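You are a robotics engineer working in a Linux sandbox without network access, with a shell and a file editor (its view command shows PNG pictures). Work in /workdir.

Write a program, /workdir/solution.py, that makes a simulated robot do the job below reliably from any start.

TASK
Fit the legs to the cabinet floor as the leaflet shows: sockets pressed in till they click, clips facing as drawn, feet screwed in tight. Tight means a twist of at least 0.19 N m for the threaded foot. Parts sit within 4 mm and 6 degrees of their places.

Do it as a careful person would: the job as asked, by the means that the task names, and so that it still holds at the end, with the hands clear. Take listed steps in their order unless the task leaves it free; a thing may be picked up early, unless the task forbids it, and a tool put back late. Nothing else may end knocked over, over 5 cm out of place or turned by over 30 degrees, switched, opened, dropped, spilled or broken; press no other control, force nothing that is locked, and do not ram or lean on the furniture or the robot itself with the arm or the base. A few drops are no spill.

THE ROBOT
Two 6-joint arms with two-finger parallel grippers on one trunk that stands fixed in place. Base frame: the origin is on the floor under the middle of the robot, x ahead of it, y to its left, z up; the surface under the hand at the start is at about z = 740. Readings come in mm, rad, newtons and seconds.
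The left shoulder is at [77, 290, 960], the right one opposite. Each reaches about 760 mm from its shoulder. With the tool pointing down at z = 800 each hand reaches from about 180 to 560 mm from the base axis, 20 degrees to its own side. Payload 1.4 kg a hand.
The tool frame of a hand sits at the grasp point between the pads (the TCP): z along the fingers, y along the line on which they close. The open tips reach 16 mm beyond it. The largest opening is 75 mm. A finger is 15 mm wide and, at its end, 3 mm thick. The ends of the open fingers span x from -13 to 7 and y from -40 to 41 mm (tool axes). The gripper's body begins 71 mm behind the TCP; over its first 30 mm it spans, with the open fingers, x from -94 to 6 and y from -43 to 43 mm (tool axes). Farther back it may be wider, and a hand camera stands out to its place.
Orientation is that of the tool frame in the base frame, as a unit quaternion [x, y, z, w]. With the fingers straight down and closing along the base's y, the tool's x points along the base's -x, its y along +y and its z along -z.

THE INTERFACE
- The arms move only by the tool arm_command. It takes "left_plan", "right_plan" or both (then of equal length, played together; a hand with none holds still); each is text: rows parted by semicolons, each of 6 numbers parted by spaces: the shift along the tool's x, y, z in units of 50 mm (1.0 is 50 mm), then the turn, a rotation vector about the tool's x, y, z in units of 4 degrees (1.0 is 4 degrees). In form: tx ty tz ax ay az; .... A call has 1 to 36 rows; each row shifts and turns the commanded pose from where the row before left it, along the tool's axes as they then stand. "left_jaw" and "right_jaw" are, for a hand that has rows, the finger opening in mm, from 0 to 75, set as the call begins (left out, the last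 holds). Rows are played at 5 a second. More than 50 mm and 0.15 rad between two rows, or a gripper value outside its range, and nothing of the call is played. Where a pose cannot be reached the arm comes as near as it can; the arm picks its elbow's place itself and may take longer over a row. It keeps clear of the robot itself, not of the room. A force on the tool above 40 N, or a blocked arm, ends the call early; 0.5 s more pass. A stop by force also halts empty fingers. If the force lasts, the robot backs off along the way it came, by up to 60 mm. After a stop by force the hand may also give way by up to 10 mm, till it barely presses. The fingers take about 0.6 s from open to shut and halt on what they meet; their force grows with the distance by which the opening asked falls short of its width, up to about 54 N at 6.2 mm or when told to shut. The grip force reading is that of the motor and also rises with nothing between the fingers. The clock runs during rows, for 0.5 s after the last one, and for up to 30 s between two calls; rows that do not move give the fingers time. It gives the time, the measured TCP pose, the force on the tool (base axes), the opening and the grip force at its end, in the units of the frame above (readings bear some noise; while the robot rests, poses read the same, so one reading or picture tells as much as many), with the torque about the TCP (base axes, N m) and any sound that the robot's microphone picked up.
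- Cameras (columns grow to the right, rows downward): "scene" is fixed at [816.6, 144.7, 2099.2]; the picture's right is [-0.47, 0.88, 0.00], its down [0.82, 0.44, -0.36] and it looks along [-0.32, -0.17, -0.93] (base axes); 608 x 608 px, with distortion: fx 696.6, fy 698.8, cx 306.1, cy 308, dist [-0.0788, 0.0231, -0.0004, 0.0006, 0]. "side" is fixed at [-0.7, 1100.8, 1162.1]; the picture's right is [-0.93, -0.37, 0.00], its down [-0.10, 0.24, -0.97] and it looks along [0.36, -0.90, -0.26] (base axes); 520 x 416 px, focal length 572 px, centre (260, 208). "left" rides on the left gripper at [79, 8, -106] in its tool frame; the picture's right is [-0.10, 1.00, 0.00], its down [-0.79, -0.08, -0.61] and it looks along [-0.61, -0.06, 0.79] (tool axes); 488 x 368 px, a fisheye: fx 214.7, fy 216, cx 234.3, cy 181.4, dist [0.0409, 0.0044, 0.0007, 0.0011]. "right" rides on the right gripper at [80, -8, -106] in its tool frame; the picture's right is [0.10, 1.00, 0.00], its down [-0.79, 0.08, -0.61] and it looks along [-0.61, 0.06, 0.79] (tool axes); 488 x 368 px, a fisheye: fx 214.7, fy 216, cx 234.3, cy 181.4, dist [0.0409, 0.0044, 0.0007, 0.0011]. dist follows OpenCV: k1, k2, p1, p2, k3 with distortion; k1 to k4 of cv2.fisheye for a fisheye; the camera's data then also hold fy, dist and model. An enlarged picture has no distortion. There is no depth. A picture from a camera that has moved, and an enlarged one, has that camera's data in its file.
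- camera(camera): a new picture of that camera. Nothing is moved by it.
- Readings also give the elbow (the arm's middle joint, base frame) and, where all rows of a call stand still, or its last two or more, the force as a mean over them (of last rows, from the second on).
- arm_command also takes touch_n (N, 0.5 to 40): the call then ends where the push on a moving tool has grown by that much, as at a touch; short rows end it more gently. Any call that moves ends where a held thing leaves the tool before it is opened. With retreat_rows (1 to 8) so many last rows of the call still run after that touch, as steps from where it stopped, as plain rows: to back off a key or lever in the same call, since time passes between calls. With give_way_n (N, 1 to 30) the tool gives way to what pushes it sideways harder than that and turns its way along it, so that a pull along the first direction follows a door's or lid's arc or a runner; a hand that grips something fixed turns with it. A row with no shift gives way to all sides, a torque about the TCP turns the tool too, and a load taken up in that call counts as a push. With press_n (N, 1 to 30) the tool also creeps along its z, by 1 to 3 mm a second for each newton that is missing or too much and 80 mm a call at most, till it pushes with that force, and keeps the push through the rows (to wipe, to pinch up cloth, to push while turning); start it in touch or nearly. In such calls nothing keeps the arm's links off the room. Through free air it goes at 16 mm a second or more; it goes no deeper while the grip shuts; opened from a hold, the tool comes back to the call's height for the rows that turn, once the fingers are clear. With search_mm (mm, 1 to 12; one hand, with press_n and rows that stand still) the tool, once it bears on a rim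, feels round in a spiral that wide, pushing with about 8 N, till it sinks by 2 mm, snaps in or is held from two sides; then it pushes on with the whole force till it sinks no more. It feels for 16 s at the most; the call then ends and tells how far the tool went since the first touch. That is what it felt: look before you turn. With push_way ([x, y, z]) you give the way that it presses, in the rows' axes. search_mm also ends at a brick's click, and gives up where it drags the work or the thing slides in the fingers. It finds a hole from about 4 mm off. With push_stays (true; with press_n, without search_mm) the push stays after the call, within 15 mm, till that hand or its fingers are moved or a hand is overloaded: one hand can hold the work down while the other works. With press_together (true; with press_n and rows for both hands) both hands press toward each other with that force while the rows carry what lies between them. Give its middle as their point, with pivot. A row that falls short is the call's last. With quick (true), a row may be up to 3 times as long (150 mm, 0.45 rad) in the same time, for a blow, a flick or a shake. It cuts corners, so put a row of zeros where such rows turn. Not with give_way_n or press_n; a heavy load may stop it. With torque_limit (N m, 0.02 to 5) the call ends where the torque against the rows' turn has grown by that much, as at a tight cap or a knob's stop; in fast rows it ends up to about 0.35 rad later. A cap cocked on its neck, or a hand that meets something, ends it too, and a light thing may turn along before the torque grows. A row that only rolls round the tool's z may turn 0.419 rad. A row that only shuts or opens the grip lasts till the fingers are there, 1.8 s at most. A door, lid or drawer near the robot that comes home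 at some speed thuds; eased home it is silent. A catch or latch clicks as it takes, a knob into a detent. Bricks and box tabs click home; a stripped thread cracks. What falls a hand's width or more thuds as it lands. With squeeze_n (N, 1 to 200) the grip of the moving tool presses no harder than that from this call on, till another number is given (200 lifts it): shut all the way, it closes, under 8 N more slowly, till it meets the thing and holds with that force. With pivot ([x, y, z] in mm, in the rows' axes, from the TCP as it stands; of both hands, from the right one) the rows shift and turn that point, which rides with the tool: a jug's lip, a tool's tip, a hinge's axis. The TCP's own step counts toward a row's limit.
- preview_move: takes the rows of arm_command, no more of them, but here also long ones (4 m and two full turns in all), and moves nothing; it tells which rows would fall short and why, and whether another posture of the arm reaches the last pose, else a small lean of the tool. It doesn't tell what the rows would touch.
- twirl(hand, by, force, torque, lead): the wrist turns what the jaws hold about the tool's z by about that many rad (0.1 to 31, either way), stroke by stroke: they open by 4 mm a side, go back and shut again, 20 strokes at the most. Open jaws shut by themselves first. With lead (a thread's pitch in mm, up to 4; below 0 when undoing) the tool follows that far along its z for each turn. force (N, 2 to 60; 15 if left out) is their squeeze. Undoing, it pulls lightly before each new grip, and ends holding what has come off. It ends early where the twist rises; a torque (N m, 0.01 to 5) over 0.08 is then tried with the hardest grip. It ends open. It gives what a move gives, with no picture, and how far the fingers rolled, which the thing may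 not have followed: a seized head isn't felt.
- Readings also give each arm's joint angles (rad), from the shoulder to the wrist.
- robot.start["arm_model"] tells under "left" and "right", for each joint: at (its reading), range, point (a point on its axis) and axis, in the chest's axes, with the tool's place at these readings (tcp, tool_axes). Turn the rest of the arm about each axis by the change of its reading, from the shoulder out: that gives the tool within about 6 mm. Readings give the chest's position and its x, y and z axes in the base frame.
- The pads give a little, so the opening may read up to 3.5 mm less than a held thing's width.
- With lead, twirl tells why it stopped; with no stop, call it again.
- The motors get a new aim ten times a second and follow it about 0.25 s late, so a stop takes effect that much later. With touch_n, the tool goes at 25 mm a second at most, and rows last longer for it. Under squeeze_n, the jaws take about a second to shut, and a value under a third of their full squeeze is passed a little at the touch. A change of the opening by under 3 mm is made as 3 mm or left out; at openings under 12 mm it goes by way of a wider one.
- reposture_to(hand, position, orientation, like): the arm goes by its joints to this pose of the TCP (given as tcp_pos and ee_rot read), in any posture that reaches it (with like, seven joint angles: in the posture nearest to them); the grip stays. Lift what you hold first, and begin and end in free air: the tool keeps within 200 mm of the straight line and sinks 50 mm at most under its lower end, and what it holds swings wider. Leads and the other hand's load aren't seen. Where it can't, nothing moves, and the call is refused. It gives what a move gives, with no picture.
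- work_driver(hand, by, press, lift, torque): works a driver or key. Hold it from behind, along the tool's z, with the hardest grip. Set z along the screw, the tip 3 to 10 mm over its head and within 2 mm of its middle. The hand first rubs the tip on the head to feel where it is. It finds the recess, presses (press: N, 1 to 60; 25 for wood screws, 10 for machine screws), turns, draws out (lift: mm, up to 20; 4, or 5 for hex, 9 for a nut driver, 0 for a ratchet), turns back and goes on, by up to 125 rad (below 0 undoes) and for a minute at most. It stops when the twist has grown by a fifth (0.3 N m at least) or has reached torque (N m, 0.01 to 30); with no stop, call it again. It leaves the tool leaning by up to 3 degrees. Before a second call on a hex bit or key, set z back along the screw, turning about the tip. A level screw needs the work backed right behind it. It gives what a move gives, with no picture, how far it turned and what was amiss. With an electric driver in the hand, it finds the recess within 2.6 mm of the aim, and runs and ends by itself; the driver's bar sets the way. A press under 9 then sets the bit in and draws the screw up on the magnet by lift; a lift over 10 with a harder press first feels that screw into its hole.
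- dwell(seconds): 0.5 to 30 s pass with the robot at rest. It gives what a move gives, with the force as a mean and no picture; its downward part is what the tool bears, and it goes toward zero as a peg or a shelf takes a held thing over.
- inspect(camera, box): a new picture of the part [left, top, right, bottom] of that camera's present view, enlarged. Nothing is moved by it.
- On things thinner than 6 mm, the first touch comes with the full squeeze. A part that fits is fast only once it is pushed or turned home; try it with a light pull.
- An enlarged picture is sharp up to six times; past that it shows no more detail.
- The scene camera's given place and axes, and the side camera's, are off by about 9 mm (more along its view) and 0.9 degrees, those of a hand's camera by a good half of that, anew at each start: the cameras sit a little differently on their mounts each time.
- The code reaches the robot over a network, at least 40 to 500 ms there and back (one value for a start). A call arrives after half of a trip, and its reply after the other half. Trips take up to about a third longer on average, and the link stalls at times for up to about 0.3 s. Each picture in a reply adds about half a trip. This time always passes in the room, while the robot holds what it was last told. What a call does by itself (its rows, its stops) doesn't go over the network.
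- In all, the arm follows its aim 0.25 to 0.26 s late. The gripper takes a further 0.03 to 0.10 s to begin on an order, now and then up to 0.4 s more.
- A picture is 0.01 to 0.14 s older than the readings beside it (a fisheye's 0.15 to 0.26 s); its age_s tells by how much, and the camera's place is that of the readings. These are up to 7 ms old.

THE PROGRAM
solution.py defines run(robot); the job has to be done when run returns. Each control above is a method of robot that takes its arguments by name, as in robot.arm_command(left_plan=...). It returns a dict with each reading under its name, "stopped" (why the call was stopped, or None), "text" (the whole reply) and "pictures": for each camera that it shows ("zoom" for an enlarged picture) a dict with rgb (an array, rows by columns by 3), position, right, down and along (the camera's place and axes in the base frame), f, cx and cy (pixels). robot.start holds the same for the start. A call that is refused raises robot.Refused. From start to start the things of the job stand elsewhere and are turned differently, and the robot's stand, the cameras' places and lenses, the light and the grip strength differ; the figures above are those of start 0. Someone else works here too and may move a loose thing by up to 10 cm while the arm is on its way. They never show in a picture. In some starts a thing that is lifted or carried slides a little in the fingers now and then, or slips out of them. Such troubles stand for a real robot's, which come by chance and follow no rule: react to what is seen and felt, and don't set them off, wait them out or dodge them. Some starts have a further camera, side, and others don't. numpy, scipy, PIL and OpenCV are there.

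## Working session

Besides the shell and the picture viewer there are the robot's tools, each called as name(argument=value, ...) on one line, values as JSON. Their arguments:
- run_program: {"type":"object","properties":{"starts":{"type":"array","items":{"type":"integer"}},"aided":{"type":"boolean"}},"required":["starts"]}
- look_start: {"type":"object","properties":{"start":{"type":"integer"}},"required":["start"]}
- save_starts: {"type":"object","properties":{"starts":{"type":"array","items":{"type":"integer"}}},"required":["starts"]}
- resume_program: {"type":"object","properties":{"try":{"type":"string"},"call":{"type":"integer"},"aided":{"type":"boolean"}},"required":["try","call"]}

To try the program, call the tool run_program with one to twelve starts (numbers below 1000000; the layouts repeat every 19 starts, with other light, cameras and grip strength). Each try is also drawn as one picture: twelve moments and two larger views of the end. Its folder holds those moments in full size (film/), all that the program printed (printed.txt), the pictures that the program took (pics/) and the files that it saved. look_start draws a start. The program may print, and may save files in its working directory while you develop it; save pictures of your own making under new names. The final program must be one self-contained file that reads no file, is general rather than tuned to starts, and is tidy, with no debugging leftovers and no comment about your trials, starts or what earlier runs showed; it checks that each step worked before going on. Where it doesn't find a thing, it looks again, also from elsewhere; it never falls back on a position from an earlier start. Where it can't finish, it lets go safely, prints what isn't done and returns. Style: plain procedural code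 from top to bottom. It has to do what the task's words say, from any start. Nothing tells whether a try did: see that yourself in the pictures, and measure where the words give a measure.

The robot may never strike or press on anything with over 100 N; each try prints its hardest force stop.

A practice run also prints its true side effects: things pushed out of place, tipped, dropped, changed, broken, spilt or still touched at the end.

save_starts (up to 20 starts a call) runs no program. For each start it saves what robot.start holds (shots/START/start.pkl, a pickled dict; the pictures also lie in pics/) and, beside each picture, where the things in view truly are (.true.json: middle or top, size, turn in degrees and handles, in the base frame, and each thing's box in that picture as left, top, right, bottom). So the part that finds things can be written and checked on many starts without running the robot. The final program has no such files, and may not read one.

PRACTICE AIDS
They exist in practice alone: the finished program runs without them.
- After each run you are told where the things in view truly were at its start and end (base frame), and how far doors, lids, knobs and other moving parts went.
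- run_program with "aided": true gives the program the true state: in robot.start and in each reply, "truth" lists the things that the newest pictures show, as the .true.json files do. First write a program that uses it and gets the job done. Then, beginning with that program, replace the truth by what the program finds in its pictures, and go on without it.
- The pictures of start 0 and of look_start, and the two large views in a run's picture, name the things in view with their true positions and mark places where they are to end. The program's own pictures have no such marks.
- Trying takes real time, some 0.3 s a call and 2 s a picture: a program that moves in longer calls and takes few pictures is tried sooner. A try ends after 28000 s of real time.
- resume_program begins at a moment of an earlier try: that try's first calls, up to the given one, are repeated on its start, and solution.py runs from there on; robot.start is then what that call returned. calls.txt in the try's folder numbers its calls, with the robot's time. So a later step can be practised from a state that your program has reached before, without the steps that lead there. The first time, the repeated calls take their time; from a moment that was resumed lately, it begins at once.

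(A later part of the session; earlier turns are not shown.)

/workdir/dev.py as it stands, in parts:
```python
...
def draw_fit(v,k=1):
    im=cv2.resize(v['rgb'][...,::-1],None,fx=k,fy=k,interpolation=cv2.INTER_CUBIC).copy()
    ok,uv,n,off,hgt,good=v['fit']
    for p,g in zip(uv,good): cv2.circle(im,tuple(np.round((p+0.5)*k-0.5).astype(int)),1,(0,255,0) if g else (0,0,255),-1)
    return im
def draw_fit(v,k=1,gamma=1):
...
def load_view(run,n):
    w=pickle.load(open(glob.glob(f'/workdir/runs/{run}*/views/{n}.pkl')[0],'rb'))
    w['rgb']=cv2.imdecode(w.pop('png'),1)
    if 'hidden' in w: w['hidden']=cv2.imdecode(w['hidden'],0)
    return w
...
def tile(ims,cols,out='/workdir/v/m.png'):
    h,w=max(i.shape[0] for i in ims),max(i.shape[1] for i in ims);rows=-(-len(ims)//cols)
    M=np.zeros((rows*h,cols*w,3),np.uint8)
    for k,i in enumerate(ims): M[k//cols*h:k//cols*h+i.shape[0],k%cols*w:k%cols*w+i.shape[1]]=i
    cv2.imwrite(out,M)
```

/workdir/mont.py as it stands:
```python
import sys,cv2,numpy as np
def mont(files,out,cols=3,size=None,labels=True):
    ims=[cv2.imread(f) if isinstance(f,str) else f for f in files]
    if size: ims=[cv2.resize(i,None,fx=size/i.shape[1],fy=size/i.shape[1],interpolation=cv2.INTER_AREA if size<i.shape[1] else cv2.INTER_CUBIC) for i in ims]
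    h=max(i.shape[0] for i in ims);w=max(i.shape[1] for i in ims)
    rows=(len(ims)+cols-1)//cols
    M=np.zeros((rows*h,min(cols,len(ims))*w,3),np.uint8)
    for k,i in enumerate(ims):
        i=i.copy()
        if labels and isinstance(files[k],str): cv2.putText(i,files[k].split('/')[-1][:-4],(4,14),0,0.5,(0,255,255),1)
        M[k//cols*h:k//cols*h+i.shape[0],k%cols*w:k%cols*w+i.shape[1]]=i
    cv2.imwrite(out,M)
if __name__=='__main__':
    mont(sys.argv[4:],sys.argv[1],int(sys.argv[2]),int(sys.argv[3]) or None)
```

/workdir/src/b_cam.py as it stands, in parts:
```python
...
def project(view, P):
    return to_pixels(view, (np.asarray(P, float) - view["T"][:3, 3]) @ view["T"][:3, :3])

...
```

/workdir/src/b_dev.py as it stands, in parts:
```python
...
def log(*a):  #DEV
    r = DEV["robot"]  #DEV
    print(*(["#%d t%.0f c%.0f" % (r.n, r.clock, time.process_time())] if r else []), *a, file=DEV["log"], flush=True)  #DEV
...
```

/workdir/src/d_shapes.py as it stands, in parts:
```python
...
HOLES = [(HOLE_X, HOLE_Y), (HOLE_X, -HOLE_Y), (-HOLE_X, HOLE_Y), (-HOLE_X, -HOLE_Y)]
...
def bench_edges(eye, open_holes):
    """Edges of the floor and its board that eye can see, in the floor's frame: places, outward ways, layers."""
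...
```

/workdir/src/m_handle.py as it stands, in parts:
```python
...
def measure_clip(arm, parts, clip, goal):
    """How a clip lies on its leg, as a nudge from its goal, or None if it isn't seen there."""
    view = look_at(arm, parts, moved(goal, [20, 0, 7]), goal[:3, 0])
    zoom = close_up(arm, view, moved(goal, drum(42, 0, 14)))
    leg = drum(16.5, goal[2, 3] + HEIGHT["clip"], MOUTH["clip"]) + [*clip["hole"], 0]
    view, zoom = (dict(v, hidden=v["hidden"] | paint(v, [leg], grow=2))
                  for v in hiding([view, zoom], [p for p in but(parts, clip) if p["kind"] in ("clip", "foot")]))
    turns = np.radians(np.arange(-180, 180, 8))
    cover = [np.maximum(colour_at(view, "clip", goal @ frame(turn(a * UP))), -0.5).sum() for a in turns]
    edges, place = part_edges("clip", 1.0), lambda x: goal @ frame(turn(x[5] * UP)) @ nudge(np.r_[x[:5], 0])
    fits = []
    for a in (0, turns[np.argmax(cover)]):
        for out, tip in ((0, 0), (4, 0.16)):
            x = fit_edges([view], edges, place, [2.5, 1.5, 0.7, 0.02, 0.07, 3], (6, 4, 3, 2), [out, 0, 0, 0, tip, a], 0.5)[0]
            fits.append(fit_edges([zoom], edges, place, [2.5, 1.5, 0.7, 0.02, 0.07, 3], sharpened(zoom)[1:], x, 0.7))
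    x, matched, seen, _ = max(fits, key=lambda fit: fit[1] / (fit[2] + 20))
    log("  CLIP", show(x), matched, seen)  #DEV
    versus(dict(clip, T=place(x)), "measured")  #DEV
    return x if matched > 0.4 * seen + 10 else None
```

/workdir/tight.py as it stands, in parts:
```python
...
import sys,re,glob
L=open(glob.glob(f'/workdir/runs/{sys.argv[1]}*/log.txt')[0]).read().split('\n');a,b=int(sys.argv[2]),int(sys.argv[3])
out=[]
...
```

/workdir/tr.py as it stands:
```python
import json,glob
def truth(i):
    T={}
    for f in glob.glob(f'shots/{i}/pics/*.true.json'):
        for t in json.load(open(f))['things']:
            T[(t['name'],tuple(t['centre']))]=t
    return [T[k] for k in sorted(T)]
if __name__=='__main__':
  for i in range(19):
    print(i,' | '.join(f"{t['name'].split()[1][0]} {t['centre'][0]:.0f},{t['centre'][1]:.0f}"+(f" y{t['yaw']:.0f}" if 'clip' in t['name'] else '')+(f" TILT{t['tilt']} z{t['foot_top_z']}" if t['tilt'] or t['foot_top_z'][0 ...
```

run_program(starts=[38,40,43,47,49,51,53,54], aided=true)

```text
start 38: the program ran to its end; ended at 1933 s after 924 calls; force stops 0; side effects: none; picture: runs/034_start38/film.png
truly, at the start (base frame, mm): leg tube middle [478.0, 157.0, 804.0], turned -90.0 degrees; leg tube middle [478.0, -367.0, 804.0], turned -90.0 degrees; leg tube middle [544.0, 157.0, 804.0], turned -90.0 degrees; leg tube middle [544.0, -367.0, 804.0], turned -90.0 degrees; kickboard clip middle [291.0, 235.0, 759.0], turned 98.0 degrees; kickboard clip middle [302.0, -465.0, 759.0], turned -92.0 degrees; kickboard clip middle [397.0, 316.0, 759.0], turned 53.0 degrees; kickboard clip middle [385.0, -466.0, 759.0], turned -84.0 degrees; leg socket middle [315.0, 167.0, 772.0], turned -90.0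 degrees; threaded foot middle [472.0, 240.0, 774.0], turned -90.0 degrees; leg socket middle [315.0, -377.0, 772.0], turned -90.0 degrees; threaded foot middle [472.0, -450.0, 774.0], turned -90.0 degrees; leg socket middle [400.0, 167.0, 772.0], turned -90.0 degrees; threaded foot middle [557.0, 286.0, 774.0], turned -153.0 degrees; leg socket middle [400.0, -377.0, 772.0], turned -90.0 degrees; threaded foot middle [555.0, -450.0, 774.0], turned -90.0 degrees
truly, at the end (base frame, mm): leg tube middle [520.0, 55.0, 826.0], turned 49.0 degrees; leg tube middle [521.0, -265.0, 826.0], turned 52.0 degrees; leg tube middle [350.0, 55.0, 826.0], turned -6.0 degrees; leg tube middle [350.0, -265.0, 826.0], turned 119.0 degrees; kickboard clip middle [534.0, 58.0, 809.0], turned 106.0 degrees; kickboard clip middle [338.0, 63.0, 823.0], turned -120.0 degrees; kickboard clip middle [353.0, 67.0, 807.0], turned 167.0 degrees; kickboard clip middle [339.0, -256.0, 809.0], turned -127.0 degrees; leg socket middle [520.0, 55.0, 779.0], turned 160.0 degrees; threaded foot middle [520.0, 55.0, 871.0], turned 51.0 degrees; leg socket middle [520.0, -265.0, 779.0], turned -19.0 degrees; threaded foot middle [521.0, -265.0, 871.0], turned 55.0 degrees; leg socket middle [350.0, 55.0, 779.0], turned -26.0 degrees; threaded foot middle [350.0, 55.0, 871.0], turned -41.0 degrees; leg socket middle [350.0, -265.0, 779.0], turned -9.0 degrees; threaded foot middle [350.0, -265.0, 871.0], turned 123.0 degrees
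Done.

start 40: the program ran to its end; ended at 1580 s after 827 calls; force stops 0; side effects: none; picture: runs/034_start40/film.png
truly, at the start (base frame, mm): leg tube middle [289.0, 279.0, 804.0], turned -124.0 degrees; leg tube middle [428.0, -417.0, 804.0], turned -90.0 degrees; leg tube middle [494.0, 107.0, 804.0], turned -90.0 degrees; leg tube middle [494.0, -417.0, 804.0], turned -90.0 degrees; kickboard clip middle [252.0, 206.0, 759.0], turned -96.0 degrees; kickboard clip middle [252.0, -515.0, 759.0], turned -92.0 degrees; kickboard clip middle [335.0, 205.0, 759.0], turned -88.0 degrees; kickboard clip middle [335.0, -516.0, 759.0], turned -84.0 degrees; leg socket middle [243.0, 133.0, 772.0], turned 88.0 degrees; threaded foot middle [413.0, 270.0, 774.0], turned -75.0 degrees; leg socket middle [265.0, -427.0, 772.0], turned -90.0 degrees; threaded foot middle [422.0, -500.0, 774.0], turned -90.0 degrees; leg socket middle [350.0, 117.0, 772.0], turned -90.0 degrees; threaded foot middle [452.0, 178.0, 774.0], turned 64.0 degrees; leg socket middle [350.0, -427.0, 772.0], turned -90.0 degrees; threaded foot middle [505.0, -500.0, 774.0], turned -90.0 degrees
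truly, at the end (base frame, mm): leg tube middle [470.0, 5.0, 826.0], turned 97.0 degrees; leg tube middle [469.0, -315.0, 826.0], turned 119.0 degrees; leg tube middle [300.0, 6.0, 826.0], turned 9.0 degrees; leg tube middle [300.0, -315.0, 827.0], turned 93.0 degrees; kickboard clip middle [309.0, 14.0, 807.0], turned 136.0 degrees; kickboard clip middle [294.0, 18.0, 823.0], turned -152.0 degrees; kickboard clip middle [484.0, 7.0, 809.0], turned 98.0 degrees; kickboard clip middle [290.0, -305.0, 809.0], turned -135.0 degrees; leg socket middle [470.0, 5.0, 779.0], turned -166.0 degrees; threaded foot middle [470.0, 5.0, 871.0], turned 110.0 degrees; leg socket middle [470.0, -315.0, 779.0], turned -43.0 degrees; threaded foot middle [469.0, -315.0, 871.0], turned 135.0 degrees; leg socket middle [300.0, 5.0, 779.0], turned -112.0 degrees; threaded foot middle [300.0, 6.0, 871.0], turned 154.0 degrees; leg socket middle [300.0, -315.0, 780.0], turned -6.0 degrees; threaded foot middle [300.0, -315.0, 871.0], turned 110.0 degrees
Done.

start 43: the program ran to its end; ended at 1663 s after 852 calls; force stops 0; side effects: none; picture: runs/034_start43/film.png
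truly, at the start (base frame, mm): leg tube middle [274.0, 273.0, 804.0], turned -163.0 degrees; leg tube middle [428.0, -417.0, 804.0], turned -90.0 degrees; leg tube middle [494.0, 107.0, 804.0], turned -90.0 degrees; leg tube middle [494.0, -417.0, 804.0], turned -90.0 degrees; kickboard clip middle [271.0, 200.0, 759.0], turned -172.0 degrees; kickboard clip middle [252.0, -515.0, 759.0], turned -92.0 degrees; kickboard clip middle [259.0, 114.0, 759.0], turned -47.0 degrees; kickboard clip middle [335.0, -516.0, 759.0], turned -84.0 degrees; leg socket middle [409.0, 272.0, 772.0], turned 156.0 degrees; threaded foot middle [422.0, 190.0, 774.0], turned -90.0 degrees; leg socket middle [265.0, -427.0, 772.0], turned -90.0 degrees; threaded foot middle [422.0, -500.0, 774.0], turned -90.0 degrees; leg socket middle [504.0, 265.0, 772.0], turned -171.0 degrees; threaded foot middle [505.0, 190.0, 774.0], turned -90.0 degrees; leg socket middle [350.0, -427.0, 772.0], turned -90.0 degrees; threaded foot middle [505.0, -500.0, 774.0], turned -90.0 degrees
truly, at the end (base frame, mm): leg tube middle [471.0, 5.0, 826.0], turned 29.0 degrees; leg tube middle [470.0, -316.0, 826.0], turned 55.0 degrees; leg tube middle [300.0, 5.0, 826.0], turned 50.0 degrees; leg tube middle [300.0, -315.0, 826.0], turned 121.0 degrees; kickboard clip middle [484.0, -1.0, 809.0], turned 66.0 degrees; kickboard clip middle [290.0, 15.0, 823.0], turned -133.0 degrees; kickboard clip middle [306.0, 16.0, 807.0], turned 155.0 degrees; kickboard clip middle [292.0, -304.0, 809.0], turned -146.0 degrees; leg socket middle [470.0, 5.0, 779.0], turned -134.0 degrees; threaded foot middle [471.0, 5.0, 871.0], turned 16.0 degrees; leg socket middle [470.0, -315.0, 779.0], turned -40.0 degrees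; threaded foot middle [470.0, -316.0, 871.0], turned 57.0 degrees; leg socket middle [300.0, 5.0, 779.0], turned 140.0 degrees; threaded foot middle [300.0, 5.0, 871.0], turned 37.0 degrees; leg socket middle [300.0, -315.0, 779.0], turned -8.0 degrees; threaded foot middle [300.0, -315.0, 871.0], turned 121.0 degrees
Setback: a socket isn't seen where it was
Done.

start 47: the program ran to its end; ended at 1593 s after 1134 calls; force stops 1, the hardest at 40 N; side effects: none; picture: runs/034_start47/film.png
truly, at the start (base frame, mm): leg tube middle [478.0, 207.0, 804.0], turned -90.0 degrees; leg tube middle [478.0, -317.0, 804.0], turned -90.0 degrees; leg tube middle [327.0, 287.0, 804.0], turned 34.0 degrees; leg tube middle [544.0, -317.0, 804.0], turned -90.0 degrees; kickboard clip middle [325.0, 378.0, 759.0], turned 83.0 degrees; kickboard clip middle [294.0, -394.0, 759.0], turned 103.0 degrees; kickboard clip middle [403.0, 351.0, 759.0], turned 119.0 degrees; kickboard clip middle [385.0, -416.0, 759.0], turned -84.0 degrees; leg socket middle [306.0, 210.0, 772.0], turned 116.0 degrees; threaded foot middle [482.0, 325.0, 774.0], turned 178.0 degrees; leg socket middle [294.0, -316.0, 772.0], turned -13.0 degrees; threaded foot middle [472.0, -400.0, 774.0], turned -90.0 degrees; leg socket middle [400.0, 217.0, 772.0], turned -90.0 degrees; threaded foot middle [563.0, 368.0, 774.0], turned 161.0 degrees; leg socket middle [400.0, -327.0, 772.0], turned -90.0 degrees; threaded foot middle [542.0, -428.0, 774.0], turned -1.0 degrees
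truly, at the end (base frame, mm): leg tube middle [478.0, 207.0, 804.0], turned -90.0 degrees; leg tube middle [478.0, -317.0, 804.0], turned -90.0 degrees; leg tube middle [327.0, 287.0, 804.0], turned 33.0 degrees; leg tube middle [544.0, -317.0, 804.0], turned -90.0 degrees; kickboard clip middle [325.0, 377.0, 759.0], turned 83.0 degrees; kickboard clip middle [295.0, -394.0, 759.0], turned 103.0 degrees; kickboard clip middle [403.0, 351.0, 759.0], turned 119.0 degrees; kickboard clip middle [385.0, -416.0, 759.0], turned -84.0 degrees; leg socket middle [362.0, 15.0, 790.0], turned 63.0 degrees; threaded foot middle [482.0, 325.0, 774.0], turned 178.0 degrees; leg socket middle [293.0, -325.0, 772.0], turned -7.0 degrees; threaded foot middle [472.0, -400.0, 774.0], turned -90.0 degrees; leg socket middle [429.0, -55.0, 790.0], turned -125.0 degrees; threaded foot middle [563.0, 368.0, 774.0], turned 161.0 degrees; leg socket middle [400.0, -327.0, 772.0], turned -90.0 degrees; threaded foot middle [542.0, -428.0, 774.0], turned -1.0 degrees
Not done: [('socket', (85.0, 160.0), 0, 0), ('socket', (85.0, -160.0), 0, 0), ('socket', (-85.0, 160.0), 0, 0), ('socket', (-85.0, -160.0), 0, 0), ('tube', (85.0, 160.0), 0, 0), ('tube', (85.0, -160.0), 0, 0), ('tube', (-85.0, 160.0), 0, 0), ('tube', (-85.0, -160.0), 0, 0), ('clip', (85.0, 160.0), 0, 90), ('clip', (-85.0, 160.0), 0, 90), ('clip', (-85.0, 160.0), np.float64(14.0), 180), ('clip', (-85.0, -160.0), 0, 180), ('foot', (85.0, 160.0), 0, 0), ('foot', (85.0, -160.0), 0, 0), ('foot', (-85.0, 160.0), 0, 0), ('foot', (-85.0, -160.0), 0, 0)]

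start 49: the program ran to its end; ended at 1257 s after 637 calls; force stops 0; side effects: none; picture: runs/034_start49/film.png
truly, at the start (base frame, mm): leg tube middle [390.0, 419.0, 804.0], turned -97.0 degrees; leg tube middle [478.0, -217.0, 804.0], turned -90.0 degrees; leg tube middle [479.0, 307.0, 804.0], turned 141.0 degrees; leg tube middle [544.0, -217.0, 804.0], turned -90.0 degrees; kickboard clip middle [331.0, 466.0, 759.0], turned 173.0 degrees; kickboard clip middle [302.0, -315.0, 759.0], turned -92.0 degrees; kickboard clip middle [485.0, 470.0, 759.0], turned 70.0 degrees; kickboard clip middle [367.0, -311.0, 759.0], turned -7.0 degrees; leg socket middle [315.0, 317.0, 772.0], turned -90.0 degrees; threaded foot middle [560.0, 472.0, 774.0], turned 86.0 degrees; leg socket middle [315.0, -227.0, 772.0], turned -90.0 degrees; threaded foot middle [472.0, -300.0, 774.0], turned -90.0 degrees; leg socket middle [400.0, 317.0, 772.0], turned -90.0 degrees; threaded foot middle [555.0, 390.0, 774.0], turned -90.0 degrees; leg socket middle [400.0, -227.0, 772.0], turned -90.0 degrees; threaded foot middle [555.0, -300.0, 774.0], turned -90.0 degrees
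truly, at the end (base frame, mm): leg tube middle [520.0, 204.0, 827.0], turned -130.0 degrees; leg tube middle [520.0, -116.0, 826.0], turned -77.0 degrees; leg tube middle [350.0, 205.0, 826.0], turned 127.0 degrees; leg tube middle [350.0, -116.0, 826.0], turned -78.0 degrees; kickboard clip middle [520.0, 216.0, 807.0], turned -179.0 degrees; kickboard clip middle [302.0, -315.0, 759.0], turned -92.0 degrees; kickboard clip middle [350.0, 218.0, 807.0], turned -177.0 degrees; kickboard clip middle [336.0, 206.0, 823.0], turned -94.0 degrees; leg socket middle [520.0, 205.0, 780.0], turned 174.0 degrees; threaded foot middle [560.0, 472.0, 774.0], turned 86.0 degrees; leg socket middle [520.0, -115.0, 779.0], turned 18.0 degrees; threaded foot middle [472.0, -300.0, 774.0], turned -90.0 degrees; leg socket middle [350.0, 205.0, 779.0], turned -17.0 degrees; threaded foot middle [555.0, 390.0, 774.0], turned -90.0 degrees; leg socket middle [350.0, -115.0, 779.0], turned -162.0 degrees; threaded foot middle [555.0, -300.0, 774.0], turned -90.0 degrees
Setback: no loose clip is found
Setback: no loose clip is found
Setback: no loose clip is found
Setback: no loose clip is found
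Setback: no loose clip is found
Not done: [('clip', (-85.0, -160.0), 0, 180), ('foot', (85.0, 160.0), 0, 0), ('foot', (85.0, -160.0), 0, 0), ('foot', (-85.0, 160.0), 0, 0), ('foot', (-85.0, -160.0), 0, 0)]

start 51: the program ran to its end; ended at 1870 s after 1004 calls; force stops 0; side effects: none; picture: runs/034_start51/film.png
truly, at the start (base frame, mm): leg tube middle [528.0, 157.0, 804.0], turned -90.0 degrees; leg tube middle [537.0, -416.0, 804.0], turned -24.0 degrees; leg tube middle [594.0, 157.0, 804.0], turned -90.0 degrees; leg tube middle [594.0, -367.0, 804.0], turned -90.0 degrees; kickboard clip middle [355.0, 272.0, 759.0], turned 99.0 degrees; kickboard clip middle [352.0, -465.0, 759.0], turned -92.0 degrees; kickboard clip middle [426.0, 310.0, 759.0], turned -141.0 degrees; kickboard clip middle [435.0, -466.0, 759.0], turned -84.0 degrees; leg socket middle [354.0, 180.0, 772.0], turned -1.0 degrees; threaded foot middle [590.0, 312.0, 774.0], turned 173.0 degrees; leg socket middle [365.0, -377.0, 772.0], turned -90.0 degrees; threaded foot middle [524.0, -483.0, 774.0], turned 1.0 degrees; leg socket middle [454.0, 185.0, 772.0], turned -171.0 degrees; threaded foot middle [605.0, 240.0, 774.0], turned -90.0 degrees; leg socket middle [450.0, -377.0, 772.0], turned -90.0 degrees; threaded foot middle [605.0, -450.0, 774.0], turned -90.0 degrees
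truly, at the end (base frame, mm): leg tube middle [570.0, 55.0, 826.0], turned 54.0 degrees; leg tube middle [569.0, -266.0, 827.0], turned -162.0 degrees; leg tube middle [399.0, 56.0, 826.0], turned 85.0 degrees; leg tube middle [398.0, -264.0, 826.0], turned 51.0 degrees; kickboard clip middle [400.0, 68.0, 807.0], turned 179.0 degrees; kickboard clip middle [386.0, 60.0, 822.0], turned -109.0 degrees; kickboard clip middle [584.0, 55.0, 808.0], turned 94.0 degrees; kickboard clip middle [388.0, -254.0, 809.0], turned -135.0 degrees; leg socket middle [400.0, 55.0, 779.0], turned -16.0 degrees; threaded foot middle [570.0, 55.0, 871.0], turned -12.0 degrees; leg socket middle [568.0, -265.0, 780.0], turned 29.0 degrees; threaded foot middle [569.0, -266.0, 871.0], turned -116.0 degrees; leg socket middle [570.0, 55.0, 779.0], turned 178.0 degrees; threaded foot middle [399.0, 56.0, 871.0], turned 78.0 degrees; leg socket middle [398.0, -265.0, 779.0], turned -55.0 degrees; threaded foot middle [398.0, -264.0, 871.0], turned 57.0 degrees
Setback: a socket isn't seen where it was
Done.

start 53: the program ran to its end; ended at 1986 s after 919 calls; force stops 0; side effects: none; picture: runs/034_start53/film.png
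truly, at the start (base frame, mm): leg tube middle [378.0, 207.0, 804.0], turned -90.0 degrees; leg tube middle [378.0, -317.0, 804.0], turned -90.0 degrees; leg tube middle [332.0, 363.0, 804.0], turned -147.0 degrees; leg tube middle [444.0, -317.0, 804.0], turned -90.0 degrees; kickboard clip middle [196.0, 360.0, 759.0], turned 71.0 degrees; kickboard clip middle [202.0, -415.0, 759.0], turned -92.0 degrees; kickboard clip middle [285.0, 304.0, 759.0], turned -88.0 degrees; kickboard clip middle [285.0, -416.0, 759.0], turned -84.0 degrees; leg socket middle [212.0, 252.0, 772.0], turned -79.0 degrees; threaded foot middle [372.0, 290.0, 774.0], turned -90.0 degrees; leg socket middle [215.0, -327.0, 772.0], turned -90.0 degrees; threaded foot middle [372.0, -400.0, 774.0], turned -90.0 degrees; leg socket middle [300.0, 217.0, 772.0], turned -90.0 degrees; threaded foot middle [470.0, 327.0, 774.0], turned 68.0 degrees; leg socket middle [300.0, -327.0, 772.0], turned -90.0 degrees; threaded foot middle [455.0, -400.0, 774.0], turned -90.0 degrees
truly, at the end (base frame, mm): leg tube middle [421.0, 104.0, 826.0], turned 85.0 degrees; leg tube middle [421.0, -216.0, 826.0], turned 126.0 degrees; leg tube middle [250.0, -215.0, 827.0], turned -43.0 degrees; leg tube middle [251.0, 105.0, 827.0], turned 172.0 degrees; kickboard clip middle [236.0, -214.0, 809.0], turned -94.0 degrees; kickboard clip middle [247.0, 119.0, 823.0], turned -163.0 degrees; kickboard clip middle [434.0, 109.0, 809.0], turned 112.0 degrees; kickboard clip middle [262.0, 112.0, 807.0], turned 125.0 degrees; leg socket middle [251.0, 105.0, 780.0], turned -128.0 degrees; threaded foot middle [421.0, 104.0, 871.0], turned 83.0 degrees; leg socket middle [251.0, -215.0, 780.0], turned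 -91.0 degrees; threaded foot middle [421.0, -216.0, 871.0], turned 148.0 degrees; leg socket middle [421.0, 104.0, 779.0], turned -17.0 degrees; threaded foot middle [251.0, 105.0, 871.0], turned -167.0 degrees; leg socket middle [420.0, -216.0, 779.0], turned 5.0 degrees; threaded foot middle [250.0, -215.0, 871.0], turned 136.0 degrees
Setback: no hand can get at a tube
Setback: no hand can get at a tube
Setback: no hand can get at a tube
Done.

start 54: the program ran to its end; ended at 2171 s after 1080 calls; force stops 0; side effects: none; picture: runs/034_start54/film.png
truly, at the start (base frame, mm): leg tube middle [528.0, 307.0, 804.0], turned -90.0 degrees; leg tube middle [528.0, -217.0, 804.0], turned -90.0 degrees; leg tube middle [594.0, 307.0, 804.0], turned -90.0 degrees; leg tube middle [594.0, -217.0, 804.0], turned -90.0 degrees; kickboard clip middle [359.0, 456.0, 759.0], turned -173.0 degrees; kickboard clip middle [352.0, -315.0, 759.0], turned -92.0 degrees; kickboard clip middle [597.0, 468.0, 759.0], turned -116.0 degrees; kickboard clip middle [435.0, -316.0, 759.0], turned -84.0 degrees; leg socket middle [370.0, 331.0, 772.0], turned -131.0 degrees; threaded foot middle [475.0, 417.0, 774.0], turned -175.0 degrees; leg socket middle [365.0, -227.0, 772.0], turned -90.0 degrees; threaded foot middle [522.0, -300.0, 774.0], turned -90.0 degrees; leg socket middle [450.0, 317.0, 772.0], turned -90.0 degrees; threaded foot middle [605.0, 390.0, 774.0], turned -90.0 degrees; leg socket middle [450.0, -227.0, 772.0], turned -90.0 degrees; threaded foot middle [605.0, -300.0, 774.0], turned -90.0 degrees
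truly, at the end (base frame, mm): leg tube middle [568.0, 207.0, 826.0], turned 56.0 degrees; leg tube middle [570.0, -113.0, 826.0], turned 35.0 degrees; leg tube middle [397.0, 206.0, 826.0], turned 52.0 degrees; leg tube middle [399.0, -114.0, 826.0], turned 121.0 degrees; kickboard clip middle [581.0, 203.0, 809.0], turned 74.0 degrees; kickboard clip middle [386.0, -111.0, 809.0], turned -105.0 degrees; kickboard clip middle [405.0, 215.0, 807.0], turned 141.0 degrees; kickboard clip middle [391.0, 217.0, 821.0], turned -153.0 degrees; leg socket middle [397.0, 205.0, 779.0], turned -105.0 degrees; threaded foot middle [568.0, 207.0, 871.0], turned 160.0 degrees; leg socket middle [570.0, -113.0, 779.0], turned -79.0 degrees; threaded foot middle [570.0, -113.0, 871.0], turned 67.0 degrees; leg socket middle [567.0, 207.0, 779.0], turned -91.0 degrees; threaded foot middle [397.0, 206.0, 871.0], turned 49.0 degrees; leg socket middle [400.0, -115.0, 779.0], turned 17.0 degrees; threaded foot middle [399.0, -114.0, 871.0], turned 139.0 degrees
Setback: a socket is no longer where it was
Done.
```

```bash
cd /workdir; cat > cl.py <<'E'
# cl.py run : clip history
import sys,re,glob
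for f in sorted(glob.glob(f'/workdir/runs/{sys.argv[1]}*/log.txt')):
    out=[];step=''
    for l in open(f):
        m=re.search(r'truth (seated|measured) clip \[(.*?)\].*tilt (\d+)/.*yaw (-?[\d.]+)/',l)
        if 'CLIP' in l: est=re.search(r'CLIP \((.*?)\) (\d+) (\d+)',l);e=[float(x) for x in est[1].replace('|','').split()]
        if 'strokes' in l: out.append('\n   S')
        if m:
            x,y,z=map(float,m[2].split());hx,hy=(85 if x>0 else -85),(160 if y>0 else -160);r=((x-hx)**2+(y-hy)**2)**.5
            out.append('%s r%.0f t%s y%.0f'%('|' if m[1]=='seated' else '>',r,m[3],float(m[4]))+(' (%.1f %.1f t%.0f y%.0f %s/%s)'%(e[0],e[1],e[4],e[5],est[2],est[3]) if m[1]=='measured' else ''))
    print(f.split('/')[-2],' '.join(out))
E
python3 cl.py 034
```

```text
034_start38 | r12 t1 y180 > r14 t13 y180 (-2.8 0.6 t12 y0 203/265) | r11 t0 y180 > r11 t0 y180 (-2.7 0.8 t9 y-0 122/254) | r14 t1 y-90 > r15 t9 y-90 (1.1 -0.9 t5 y-1 109/188) | r12 t2 y-90 > r14 t14 y-89 (-2.6 -0.3 t13 y1 236/266) 
   S 
   S > r13 t13 y105 (-0.5 -3.0 t8 y-73 131/166) 
   S > r12 t0 y167 (-1.3 1.0 t2 y-13 116/187) > r14 t16 y-121 (-0.2 -1.5 t4 y-27 44/126) 
   S > r14 t16 y-127 (-1.7 -1.6 t10 y-37 113/207)
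034_start40 | r12 t1 y-180 > r13 t5 y-180 (-1.4 1.3 t4 y0 208/252) | r16 t1 y-180 > r16 t6 y180 (1.3 0.5 t5 y-0 194/267) | r13 t1 y-89 > r14 t14 y-88 (-1.4 0.3 t7 y2 91/188) | r15 t1 y-90 > r16 t10 y-89 (0.7 -0.3 t8 y1 197/263) 
   S 
   S > r14 t16 y-152 (0.1 -0.8 t1 y-61 38/106) > r13 t0 y136 (0.6 -0.1 t1 y-45 99/178) 
   S > r13 t15 y98 (-0.4 -2.6 t4 y-78 78/151) 
   S > r14 t15 y-135 (-0.5 -2.1 t9 y-43 117/214)
034_start43 | r11 t1 y179 > r11 t1 y179 (-2.7 0.4 t8 y-1 144/250) | r13 t1 y-180 > r15 t15 y-178 (-2.2 0.6 t15 y2 195/265) | r12 t2 y-90 > r14 t14 y-90 (-0.1 0.2 t5 y1 117/188) | r13 t2 y-90 > r14 t13 y-88 (-0.9 0.0 t10 y1 196/263) 
   S 
   S > r14 t14 y66 (-0.2 -1.0 t5 y-114 80/127) 
   S > r14 t16 y-133 (0.2 -0.9 t4 y-42 47/120) > r13 t0 y155 (0.0 0.3 t1 y-25 121/186) 
   S > r14 t16 y-146 (-1.8 -2.0 t11 y-54 120/210)
034_start47 
034_start49 | r11 t1 y-180 > r11 t0 y-179 (-0.7 0.0 t-2 y1 127/208) | r11 t0 y180 > r11 t0 y-179 (-2.4 0.6 t8 y1 129/255) | r13 t1 y-90 > r14 t13 y-94 (-0.4 -0.5 t8 y-3 114/185)
034_start51 | r12 t0 y-179 > r14 t13 y-179 (-1.7 -0.8 t11 y0 229/265) | r12 t0 y180 > r13 t5 y-180 (-1.9 0.7 t5 y0 206/250) | r13 t1 y-90 > r14 t14 y-90 (-1.3 0.2 t11 y1 147/188) | r14 t2 y-90 > r15 t13 y-91 (-1.5 -0.3 t13 y-0 226/267) 
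   S > r14 t14 y91 (1.2 -3.7 t10 y-88 125/140) 
   S > r13 t0 y179 (0.3 -0.1 t1 y-1 152/203) > r14 t14 y-109 (0.5 -0.9 t3 y-19 88/132) 
   S 
   S > r16 t14 y-135 (-1.2 -1.8 t10 y-47 109/196)
034_start53 | r12 t1 y-180 > r14 t12 y-179 (-1.8 1.1 t12 y1 201/263) | r13 t2 y180 > r14 t13 y-179 (-1.9 0.9 t13 y0 199/266) | r11 t0 y-90 > r13 t10 y-91 (0.1 -0.5 t8 y-0 144/186) | r13 t0 y-90 > r13 t1 y-90 (0.6 1.3 t-0 y-0 188/254) 
   S 
   S > r14 t13 y112 (0.2 -2.3 t7 y-66 127/179) 
   S > r13 t0 y125 (1.2 0.2 t-1 y-55 103/168) > r13 t15 y-163 (1.8 0.3 t-2 y-69 34/120) 
   S > r14 t13 y-94 (-1.3 0.2 t10 y-4 199/267)
034_start54 | r15 t1 y-179 > r15 t0 y180 (-0.2 3.1 t-0 y0 206/235) | r13 t1 y-179 > r15 t15 y-178 (-3.2 3.3 t13 y2 188/247) | r14 t1 y-88 > r18 t13 y-91 (1.5 -0.3 t7 y-1 120/188) | r14 t1 y-90 > r15 t9 y-90 (-0.7 0.4 t10 y-0 241/263) 
   S > r10 t15 y74 (-2.2 -1.6 t9 y-106 104/140) 
   S 
   S > r15 t16 y-105 (-3.2 -0.3 t14 y-16 145/242) 
   S > r11 t0 y141 (-2.3 1.8 t1 y-40 109/169) > r15 t0 y-153 (-0.3 1.9 t-1 y-64 96/123)
```

```bash
cd /workdir
grep -h -E "MOVE|touch|push|eased|FAILED|hover|zoom|STOP|truth held" runs/034_start47/log.txt | cut -c1-190 | head -34
```

```text
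#43 t66 c16 MOVE ('socket', (85.0, 160.0), 0, 0) left [-129.  265.  772.] pitch 0 w 41 
#56 t101 c17   zoom (-0.2 0.0 -0.2 | -0.1 0.9 -0.0) 0.0 126 126 swell 0.1
#56 t101 c17    truth held socket [ 70. 115. 840.] est-truth [ 0.3 -0.4 -0.6] tilt 1/0.9 yaw 7.0 [819.0, 860.0]
#60 t108 c17    truth hover socket [ 85. 159. 795.] est-truth [ 0.2 -0.4 -0.4] tilt 1/0.1 yaw 7.0 [774.0, 816.0]
#62 t112 c17 touch 9.8 l [ 86.  160.1 802.9] F [0.32, -1.0, 4.34] Q [-0.1, 0.13, -0.05] w 40.7  
#63 t112 c17    truth touch socket [ 85. 158. 790.] est-truth [ 0.7  1.5 -0.7] tilt 1/0.3 yaw 8.0 [769.0, 811.0]
#64 t114 c17 push 16 l [ 83.9 159.4 799.1] F [1.7, -1.13, 20.44] Q [-0.32, 0.19, -0.02] w 40.7  
#65 t115 c17 STOP stopped in row 4 (left hand): the force on the tool passed its limit at 40 N (the readings are from after the stop); the commanded pose is now the measured one []
#65 t115 c17 push 28 l [ 86.8 164.5 792. ] F [-0.01, -0.28, 27.54] Q [-0.07, -0.17, -0.04] w 39.9 : the force on the tool passed its limit at 40 N (the readings are from after the  
#67 t117 c17 eased l [ 87.9 166.8 792.6] F [1.4, -1.9, 3.4] Q [0.03, 0.19, -0.07] w 39.9  
#71 t124 c17 push 16 l [ 82.6 161.  793.3] F [2.89, -1.75, 19.9] Q [0.13, 0.08, 0.07] w 39.8  
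#72 t126 c17 STOP stopped in row 4 (left hand): the arm was blocked; the commanded pose is now the measured one []
#72 t126 c17 push 28 l [ 84.2 161.3 796.3] F [-1.0, 0.1, 28.76] Q [-0.1, -0.14, 0.02] w 39.8 : the arm was blocked; the commanded pose is now the measured one 
#74 t128 c17 eased l [ 84.6 160.7 797.2] F [3.9, -0.7, 4.7] Q [0.03, 0.13, 0.09] w 39.8  
#78 t135 c17 push 16 l [ 82.9 160.4 793.6] F [2.08, -2.37, 20.08] Q [0.18, 0.04, -0.09] w 39.8  
#79 t136 c17 push 28 l [ 79.  161.7 785.4] F [-0.31, -1.05, 28.9] Q [0.14, -0.03, -0.14] w 39.8  
#80 t138 c17 STOP stopped in row 3 (left hand): the arm was blocked; the commanded pose is now the measured one []
#80 t138 c17 push 35 l [ 83.3 159.8 795.2] F [2.34, -3.13, 33.32] Q [0.02, -0.02, 0.02] w 39.8 : the arm was blocked; the commanded pose is now the measured one 
#82 t140 c17 eased l [ 84.5 160.4 796.6] F [4.0, -3.2, 5.8] Q [0.2, 0.12, -0.03] w 39.8  
#90 t150 c17   zoom (6.2 -0.1 1.3 | -0.3 -7.2 0.0) -0.0 123 135 swell 0.2
#90 t150 c17    truth held socket [ 66. 130. 814.] est-truth [ 0.3 -0.9  1.3] tilt 6/6.7 yaw 16.0 [790.0, 838.0]
#93 t154 c17    truth hover socket [ 85. 160. 795.] est-truth [ 0.1 -0.5 -0.3] tilt 1/0.4 yaw 16.0 [774.0, 816.0]
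#94 t156 c17 touch 10.5 l [ 80.9 155.5 804.2] F [3.0, -2.31, 6.08] Q [-0.11, 0.16, 0.04] w 39.8  
#95 t156 c17    truth touch socket [ 84. 159. 791.] est-truth [-0.2  1.6 -0.9] tilt 1/1.1 yaw 15.0 [770.0, 812.0]
#96 t158 c17 push 16 l [ 79.3 155.6 800.5] F [1.38, -1.79, 21.42] Q [-0.21, 0.17, 0.01] w 39.8  
#97 t160 c17 STOP stopped in row 4 (left hand): the arm was blocked; the commanded pose is now the measured one []
#97 t160 c17 push 28 l [ 80.1 155.2 803.3] F [1.97, -1.52, 30.64] Q [-0.13, 0.05, 0.01] w 39.8 : the arm was blocked; the commanded pose is now the measured one 
#99 t162 c17 eased l [ 80.7 155.2 804.6] F [5.7, -3.5, 5.1] Q [-0.13, 0.1, 0.04] w 39.8  
#104 t165 c18   zoom (0.3 -0.1 -0.2 | 0.1 -1.0 0.0) -0.0 133 133 swell 0.1
#104 t165 c18    truth held socket [ 65.  92. 812.] est-truth [2.4 1.6 1.2] tilt 0/1.4 yaw 3.0 [792.0, 833.0]
#109 t175 c18    truth hover socket [ 86. 160. 796.] est-truth [ 0.5 -0.2 -0. ] tilt 1/0.1 yaw 4.0 [775.0, 817.0]
#112 t182 c18 touch 10.5 l [ 82.3 156.8 804.1] F [0.08, -1.23, 5.02] Q [-0.05, 0.19, 0.02] w 39.8  
#113 t182 c18    truth touch socket [ 86. 159. 791.] est-truth [ 0.2  2.2 -1. ] tilt 1/0.1 yaw 3.0 [770.0, 812.0]
#114 t184 c18 push 16 l [ 79.1 156.5 799.5] F [1.03, -2.5, 21.22] Q [-0.12, 0.34, 0.01] w 39.8  
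```

```bash
cd /workdir; cat > so.py <<'E'
# so.py run : socket presses
import sys,re,glob
for f in sorted(glob.glob(f'/workdir/runs/{sys.argv[1]}*/log.txt')):
    out=[]
    for l in open(f):
        m=re.search(r"MOVE \('socket', \((.*?)\)",l)
        if m: h=[float(x) for x in m[1].split(',')];out.append('\n  %+d%+d'%(h[0]/85,h[1]/160))
        m=re.search(r'truth touch socket \[(.*?)\].*tilt (\d+)/.*\[(\d+)',l)
        if m: x,y,z=map(float,m[1].split());out.append('[%d %d z%s t%s]'%(x-h[0],y-h[1],m[3][1:],m[2]))
        m=re.search(r' push (\d+) [lr] \[(.*?)\] F \[(.*?)\]',l)
        if m and int(m[1])>16 or m and 'snap' in l: out.append('%s:%.0f%s'%(m[1],eval(m[3])[2],'B'*('blocked' in l)+'F'*('its limit' in l)+'*'*('snap' in l)))
    print(f.split('/')[-2],' '.join(out)[:int(sys.argv[2]) if sys.argv[2:] else 500])
E
python3 so.py 034 700
```

```text
034_start38 
  +1+1 [0 0 z68 t1] 28:27* 37:31B 
  +1-1 [0 0 z68 t1] 28:28* 
  -1+1 [0 0 z68 t1] 28:27* 
  -1-1 [0 0 z67 t1] 16:16* 28:28
034_start40 
  +1+1 [0 0 z68 t0] 28:27* 36:31B 
  +1-1 [-1 0 z67 t1] 28:28* 
  -1+1 [0 0 z67 t1] 16:17* 28:28 
  -1-1 [0 0 z67 t1] 28:27* 37:31
034_start43 
  +1+1 [0 0 z68 t0] 28:28* 
  +1-1 
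  +1-1 [0 0 z68 t1] 28:28* 
  -1+1 [0 0 z67 t1] 28:28* 
  -1-1 [0 0 z67 t1] 28:26* 37:33
034_start47 
  +1+1 [0 -2 z69 t1] 28:28F 28:29B 28:29 35:33B [-1 -1 z70 t1] 28:31B [1 -1 z70 t1] 28:31B [-1 -3 z70 t1] 28:30B [2 -5 z70 t1] 28:30B [-1 -3 z70 t1] 28:29B 
  +1+1 [3 1 z70 t1] 28:30B [2 0 z70 t0] 28:30B [0 2 z70 t0] 28:30B [5 -1 z70 t1] 28:30 33:6B [5 0 z70 t1] 28:30 33:6 45:17 57:27 [2 -1 z70 t1] 28:30B 
  +1+1 [0 -4 z70 t1] 28:30B [-2 -4 z70 t0] 28:30B [-1 -2 z70 t1] 28:31B [-2 -5 z70 t0] 28:30B [0 -4 z70 t1] 28:31B [-2 -1 z70 t0] 28:31B 
  +1+1 [-1 -3 z70 t1] 28:30B [-3 -3 z70 t0] 28:30B [-1 0 z70 t0] 28:31B [-2 -3 z70 t0] 28:30B [0 -4 z70 t1] 28:31B [-2 -1 z70 t0] 28:30B 
  +1+1 [-1 -3 z70 t1] 28:30B [0 -3 z70 t1] 28:31B [1 -2 z70 t1] 28:30B [0 -5 z70 t1] 28:30B [2 -3 z70 t1] 28:29B [-
034_start49 
  +1+1 [0 0 z68 t1] 28:28* 
  +1-1 [0 0 z68 t1] 28:28* 
  -1+1 [0 0 z67 t1] 16:18* 28:28 
  -1-1 [0 0 z68 t1] 28:30*
034_start51 
  +1+1 
  +1+1 [0 0 z68 t1] 28:25B* 
  +1-1 [0 -1 z66 t0] 28:26* 37:30B 
  -1+1 [0 0 z67 t1] 28:27* 36:33B 
  -1-1 [0 0 z67 t1] 28:26* 38:31
034_start53 
  +1+1 [0 0 z67 t1] 28:28* 
  +1-1 [-1 0 z68 t1] 28:28* 
  -1+1 [0 0 z67 t1] 16:17* 28:29 
  -1-1 [0 0 z67 t1] 28:26*
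034_start54 
  +1+1 
  +1+1 [0 -3 z69 t1] 28:28 36:32B 28:29 34:7 46:18 58:28B 28:28B 
  +1+1 [-4 2 z66 t0] 16:17* 28:29B 
  +1-1 [0 0 z70 t0] 28:28B [-1 2 z67 t0] 16:20* 28:29B 
  -1+1 [-4 1 z66 t1] 28:29* 
  -1-1 [0 1 z68 t1] 28:28*
```

```bash
cd /workdir; for s in 38 40 43 47 49 51 53 54; do echo -n "$s: "; grep -h -E " touch [-0-9]|truth touch" runs/034_start$s/log.txt | sed -E 's/.* touch ([-0-9.]+) [lr] .* F \[.*, (.*)\] Q.*/\1 F\2/; s/.*truth touch.*\[([0-9]+)\.0, .*/z\1 |/' | head -16 | tr '\n' ' '; echo; done; python3 - <<'E'
from dev import *
import os
ims=[]
for s in(47,54):
    ns=sorted(int(f[:-4]) for f in os.listdir(f'runs/034_start{s}/views'))
    n=[k for k in ns if k>(100 if s==47 else 150)]
    v=next(w for w in (load_view(f'034_start{s}',k) for k in n) if w['model']=='fisheye' and abs(w['T'][1,3])<150 and w['T'][0,3]>-60)
    v.pop('fit',0);v.pop('hidden',0);im=draw_fit(v,1.5,1)
    P=bench_edges(v['T'][:3,3],HOLES)[0]
    for x,y in np.round((project(v,P)+.5)*1.5-.5).astype(int): cv2.circle(im,(x,y),1,(0,0,255),-1)
    ims.append(im)
tile(ims,2)
E
```

```text
38: 6.5 F2.32 z768 | 8.7 F3.19 z768 | 8.4 F3.59 z768 | 8.3 F4.31 z767 | 
40: 8.0 F3.16 z768 | 8.6 F3.6 z767 | 8.8 F4.28 z767 | 8.9 F6.4 z767 | 
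43: 8.4 F3.42 z768 | 8.9 F4.65 z768 | 9.8 F4.53 z767 | 8.2 F5.48 z767 | 
47: 9.8 F4.34 z769 | 10.5 F6.08 z770 | 10.5 F5.02 z770 | 10.7 F5.3 z770 | 9.4 F4.44 z770 | 9.7 F4.21 z770 | 8.0 F4.19 z770 | 7.7 F4.81 z770 | 
49: 8.4 F3.72 z768 | 8.4 F3.06 z768 | 8.5 F5.14 z767 | 9.1 F4.52 z768 | 
51: 9.1 F3.24 z768 | 6.3 F5.78 z766 | 8.9 F4.45 z767 | 8.5 F4.02 z767 | 
53: 8.7 F4.48 z767 | 8.9 F4.11 z768 | 8.6 F4.55 z767 | 8.4 F5.27 z767 | 
54: 10.0 F4.27 z769 | 7.8 F5.27 z766 | 10.4 F6.12 z770 | 7.3 F5.12 z767 | 9.2 F5.53 z766 | 10.2 F3.91 z768 | 
```

View /workdir/v/m.png

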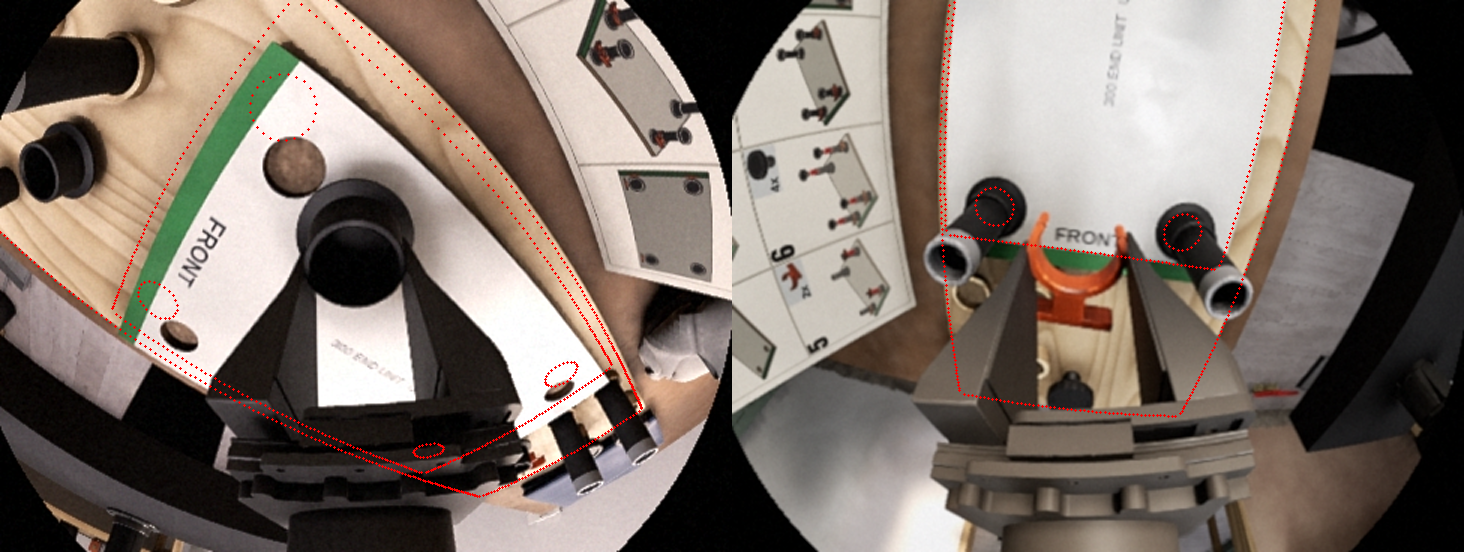

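```bash
cd /workdir; grep -h -E "look|MOVE|SETB" runs/034_start47/log.txt | cut -c1-120 | sed -n '17,32p'; cat > fl.py <<'E'
# fl.py run n n n : views with the bench's model edges
from dev import *
import sys
ims=[]
for n in sys.argv[2:]:
    v=load_view(sys.argv[1],n);v.pop('fit',0);v.pop('hidden',0);im=draw_fit(v,1,1)
    for x,y in np.round(project(v,bench_edges(v['T'][:3,3],HOLES)[0])).astype(int): cv2.circle(im,(int(x),int(y)),1,(0,0,255),-1)
    cv2.putText(im,n,(4,16),0,0.6,(0,255,255),2);ims.append(im)
tile(ims,3)
E
ls runs/034_start47/views | sort -n | head -36 | tr '\n' ' '
```

```text
#48 t86 c16   look 307/318 (-1.0 0.4 -0.3 | -0.0 -0.1 0.0) (-0.9 0.2 -0.4 | -0.1 -0.1 0.0)
#55 t101 c17   look 356/356 (3.6 -0.4 -0.0 | -0.3 0.1 -0.6) (3.3 -0.4 -0.0 | -0.3 0.0 -0.4)
#60 t108 c17   look 301/309 (0.6 0.5 -1.1 | -0.2 0.1 0.1) (0.4 0.5 -0.8 | -0.2 -0.0 0.2)
#89 t150 c17   look 148/370 (-4.5 3.6 1.6 | 0.2 0.2 -0.2) (0.0 0.0 0.0 | 0.0 -0.0 0.0)
#93 t154 c17   look 144/323 (-4.8 3.1 -0.7 | -0.1 0.1 -0.0) (0.0 -0.0 0.0 | -0.0 0.0 -0.0)
#103 t165 c17   look 132/384 (-4.5 1.8 1.5 | 0.3 -0.2 0.4) (0.0 0.0 0.0 | -0.0 0.0 0.0)
#109 t175 c18   look 149/332 (2.1 -1.9 0.5 | 0.1 0.1 -0.0) (0.0 -0.0 -0.0 | -0.0 -0.0 0.0)
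#121 t191 c18   look 146/387 (-4.6 2.2 2.3 | 0.5 0.7 -0.0) (0.0 0.0 0.0 | -0.0 0.0 0.0)
#125 t196 c18   look 149/338 (1.0 -0.8 0.4 | 0.1 0.2 -0.1) (0.0 0.0 0.0 | 0.0 0.0 -0.0)
#136 t210 c18   look 145/387 (-4.2 2.3 2.1 | 0.5 0.7 -0.1) (0.0 0.0 0.0 | -0.0 -0.0 0.0)
#141 t216 c18   look 149/305 (7.1 -5.9 3.2 | 0.6 0.2 0.0) (1.1 -1.1 1.6 | 0.2 0.1 0.0)
#152 t230 c19   look 147/391 (-2.2 1.0 1.7 | 0.3 0.3 -0.0) (0.0 0.0 0.0 | -0.0 -0.0 0.0)
#158 t240 c19   look 159/315 (6.7 -5.0 1.6 | 0.4 -0.0 0.0) (1.2 -1.1 -0.1 | 0.1 0.0 0.0)
#168 t256 c20   look 136/304 (2.4 -5.6 -5.4 | 0.4 -0.5 -0.1) (0.0 0.0 0.0 | -0.0 0.0 -0.0)
#171 t258 c20   look 88/244 (-1.0 0.1 -0.2 | -0.2 -0.6 -0.2) (0.0 0.0 0.0 | -0.0 0.0 0.0)
#178 t269 c20   look 138/397 (2.2 -4.0 -3.8 | 0.0 -0.2 0.2) (0.0 0.0 0.0 | -0.0 0.0 -0.0)
7.pkl 8.pkl 9.pkl 11.pkl 13.pkl 14.pkl 17.pkl 19.pkl 21.pkl 23.pkl 25.pkl 28.pkl 30.pkl 31.pkl 34.pkl 36.pkl 38.pkl 40.pkl 42.pkl 46.pkl 48.pkl 55.pkl 56.pkl 60.pkl 89.pkl 90.pkl 93.pkl 103.pkl 104.pkl 109.pkl 121.pkl 122.pkl 125.pkl 136.pkl 137.pkl 141.pkl 
```

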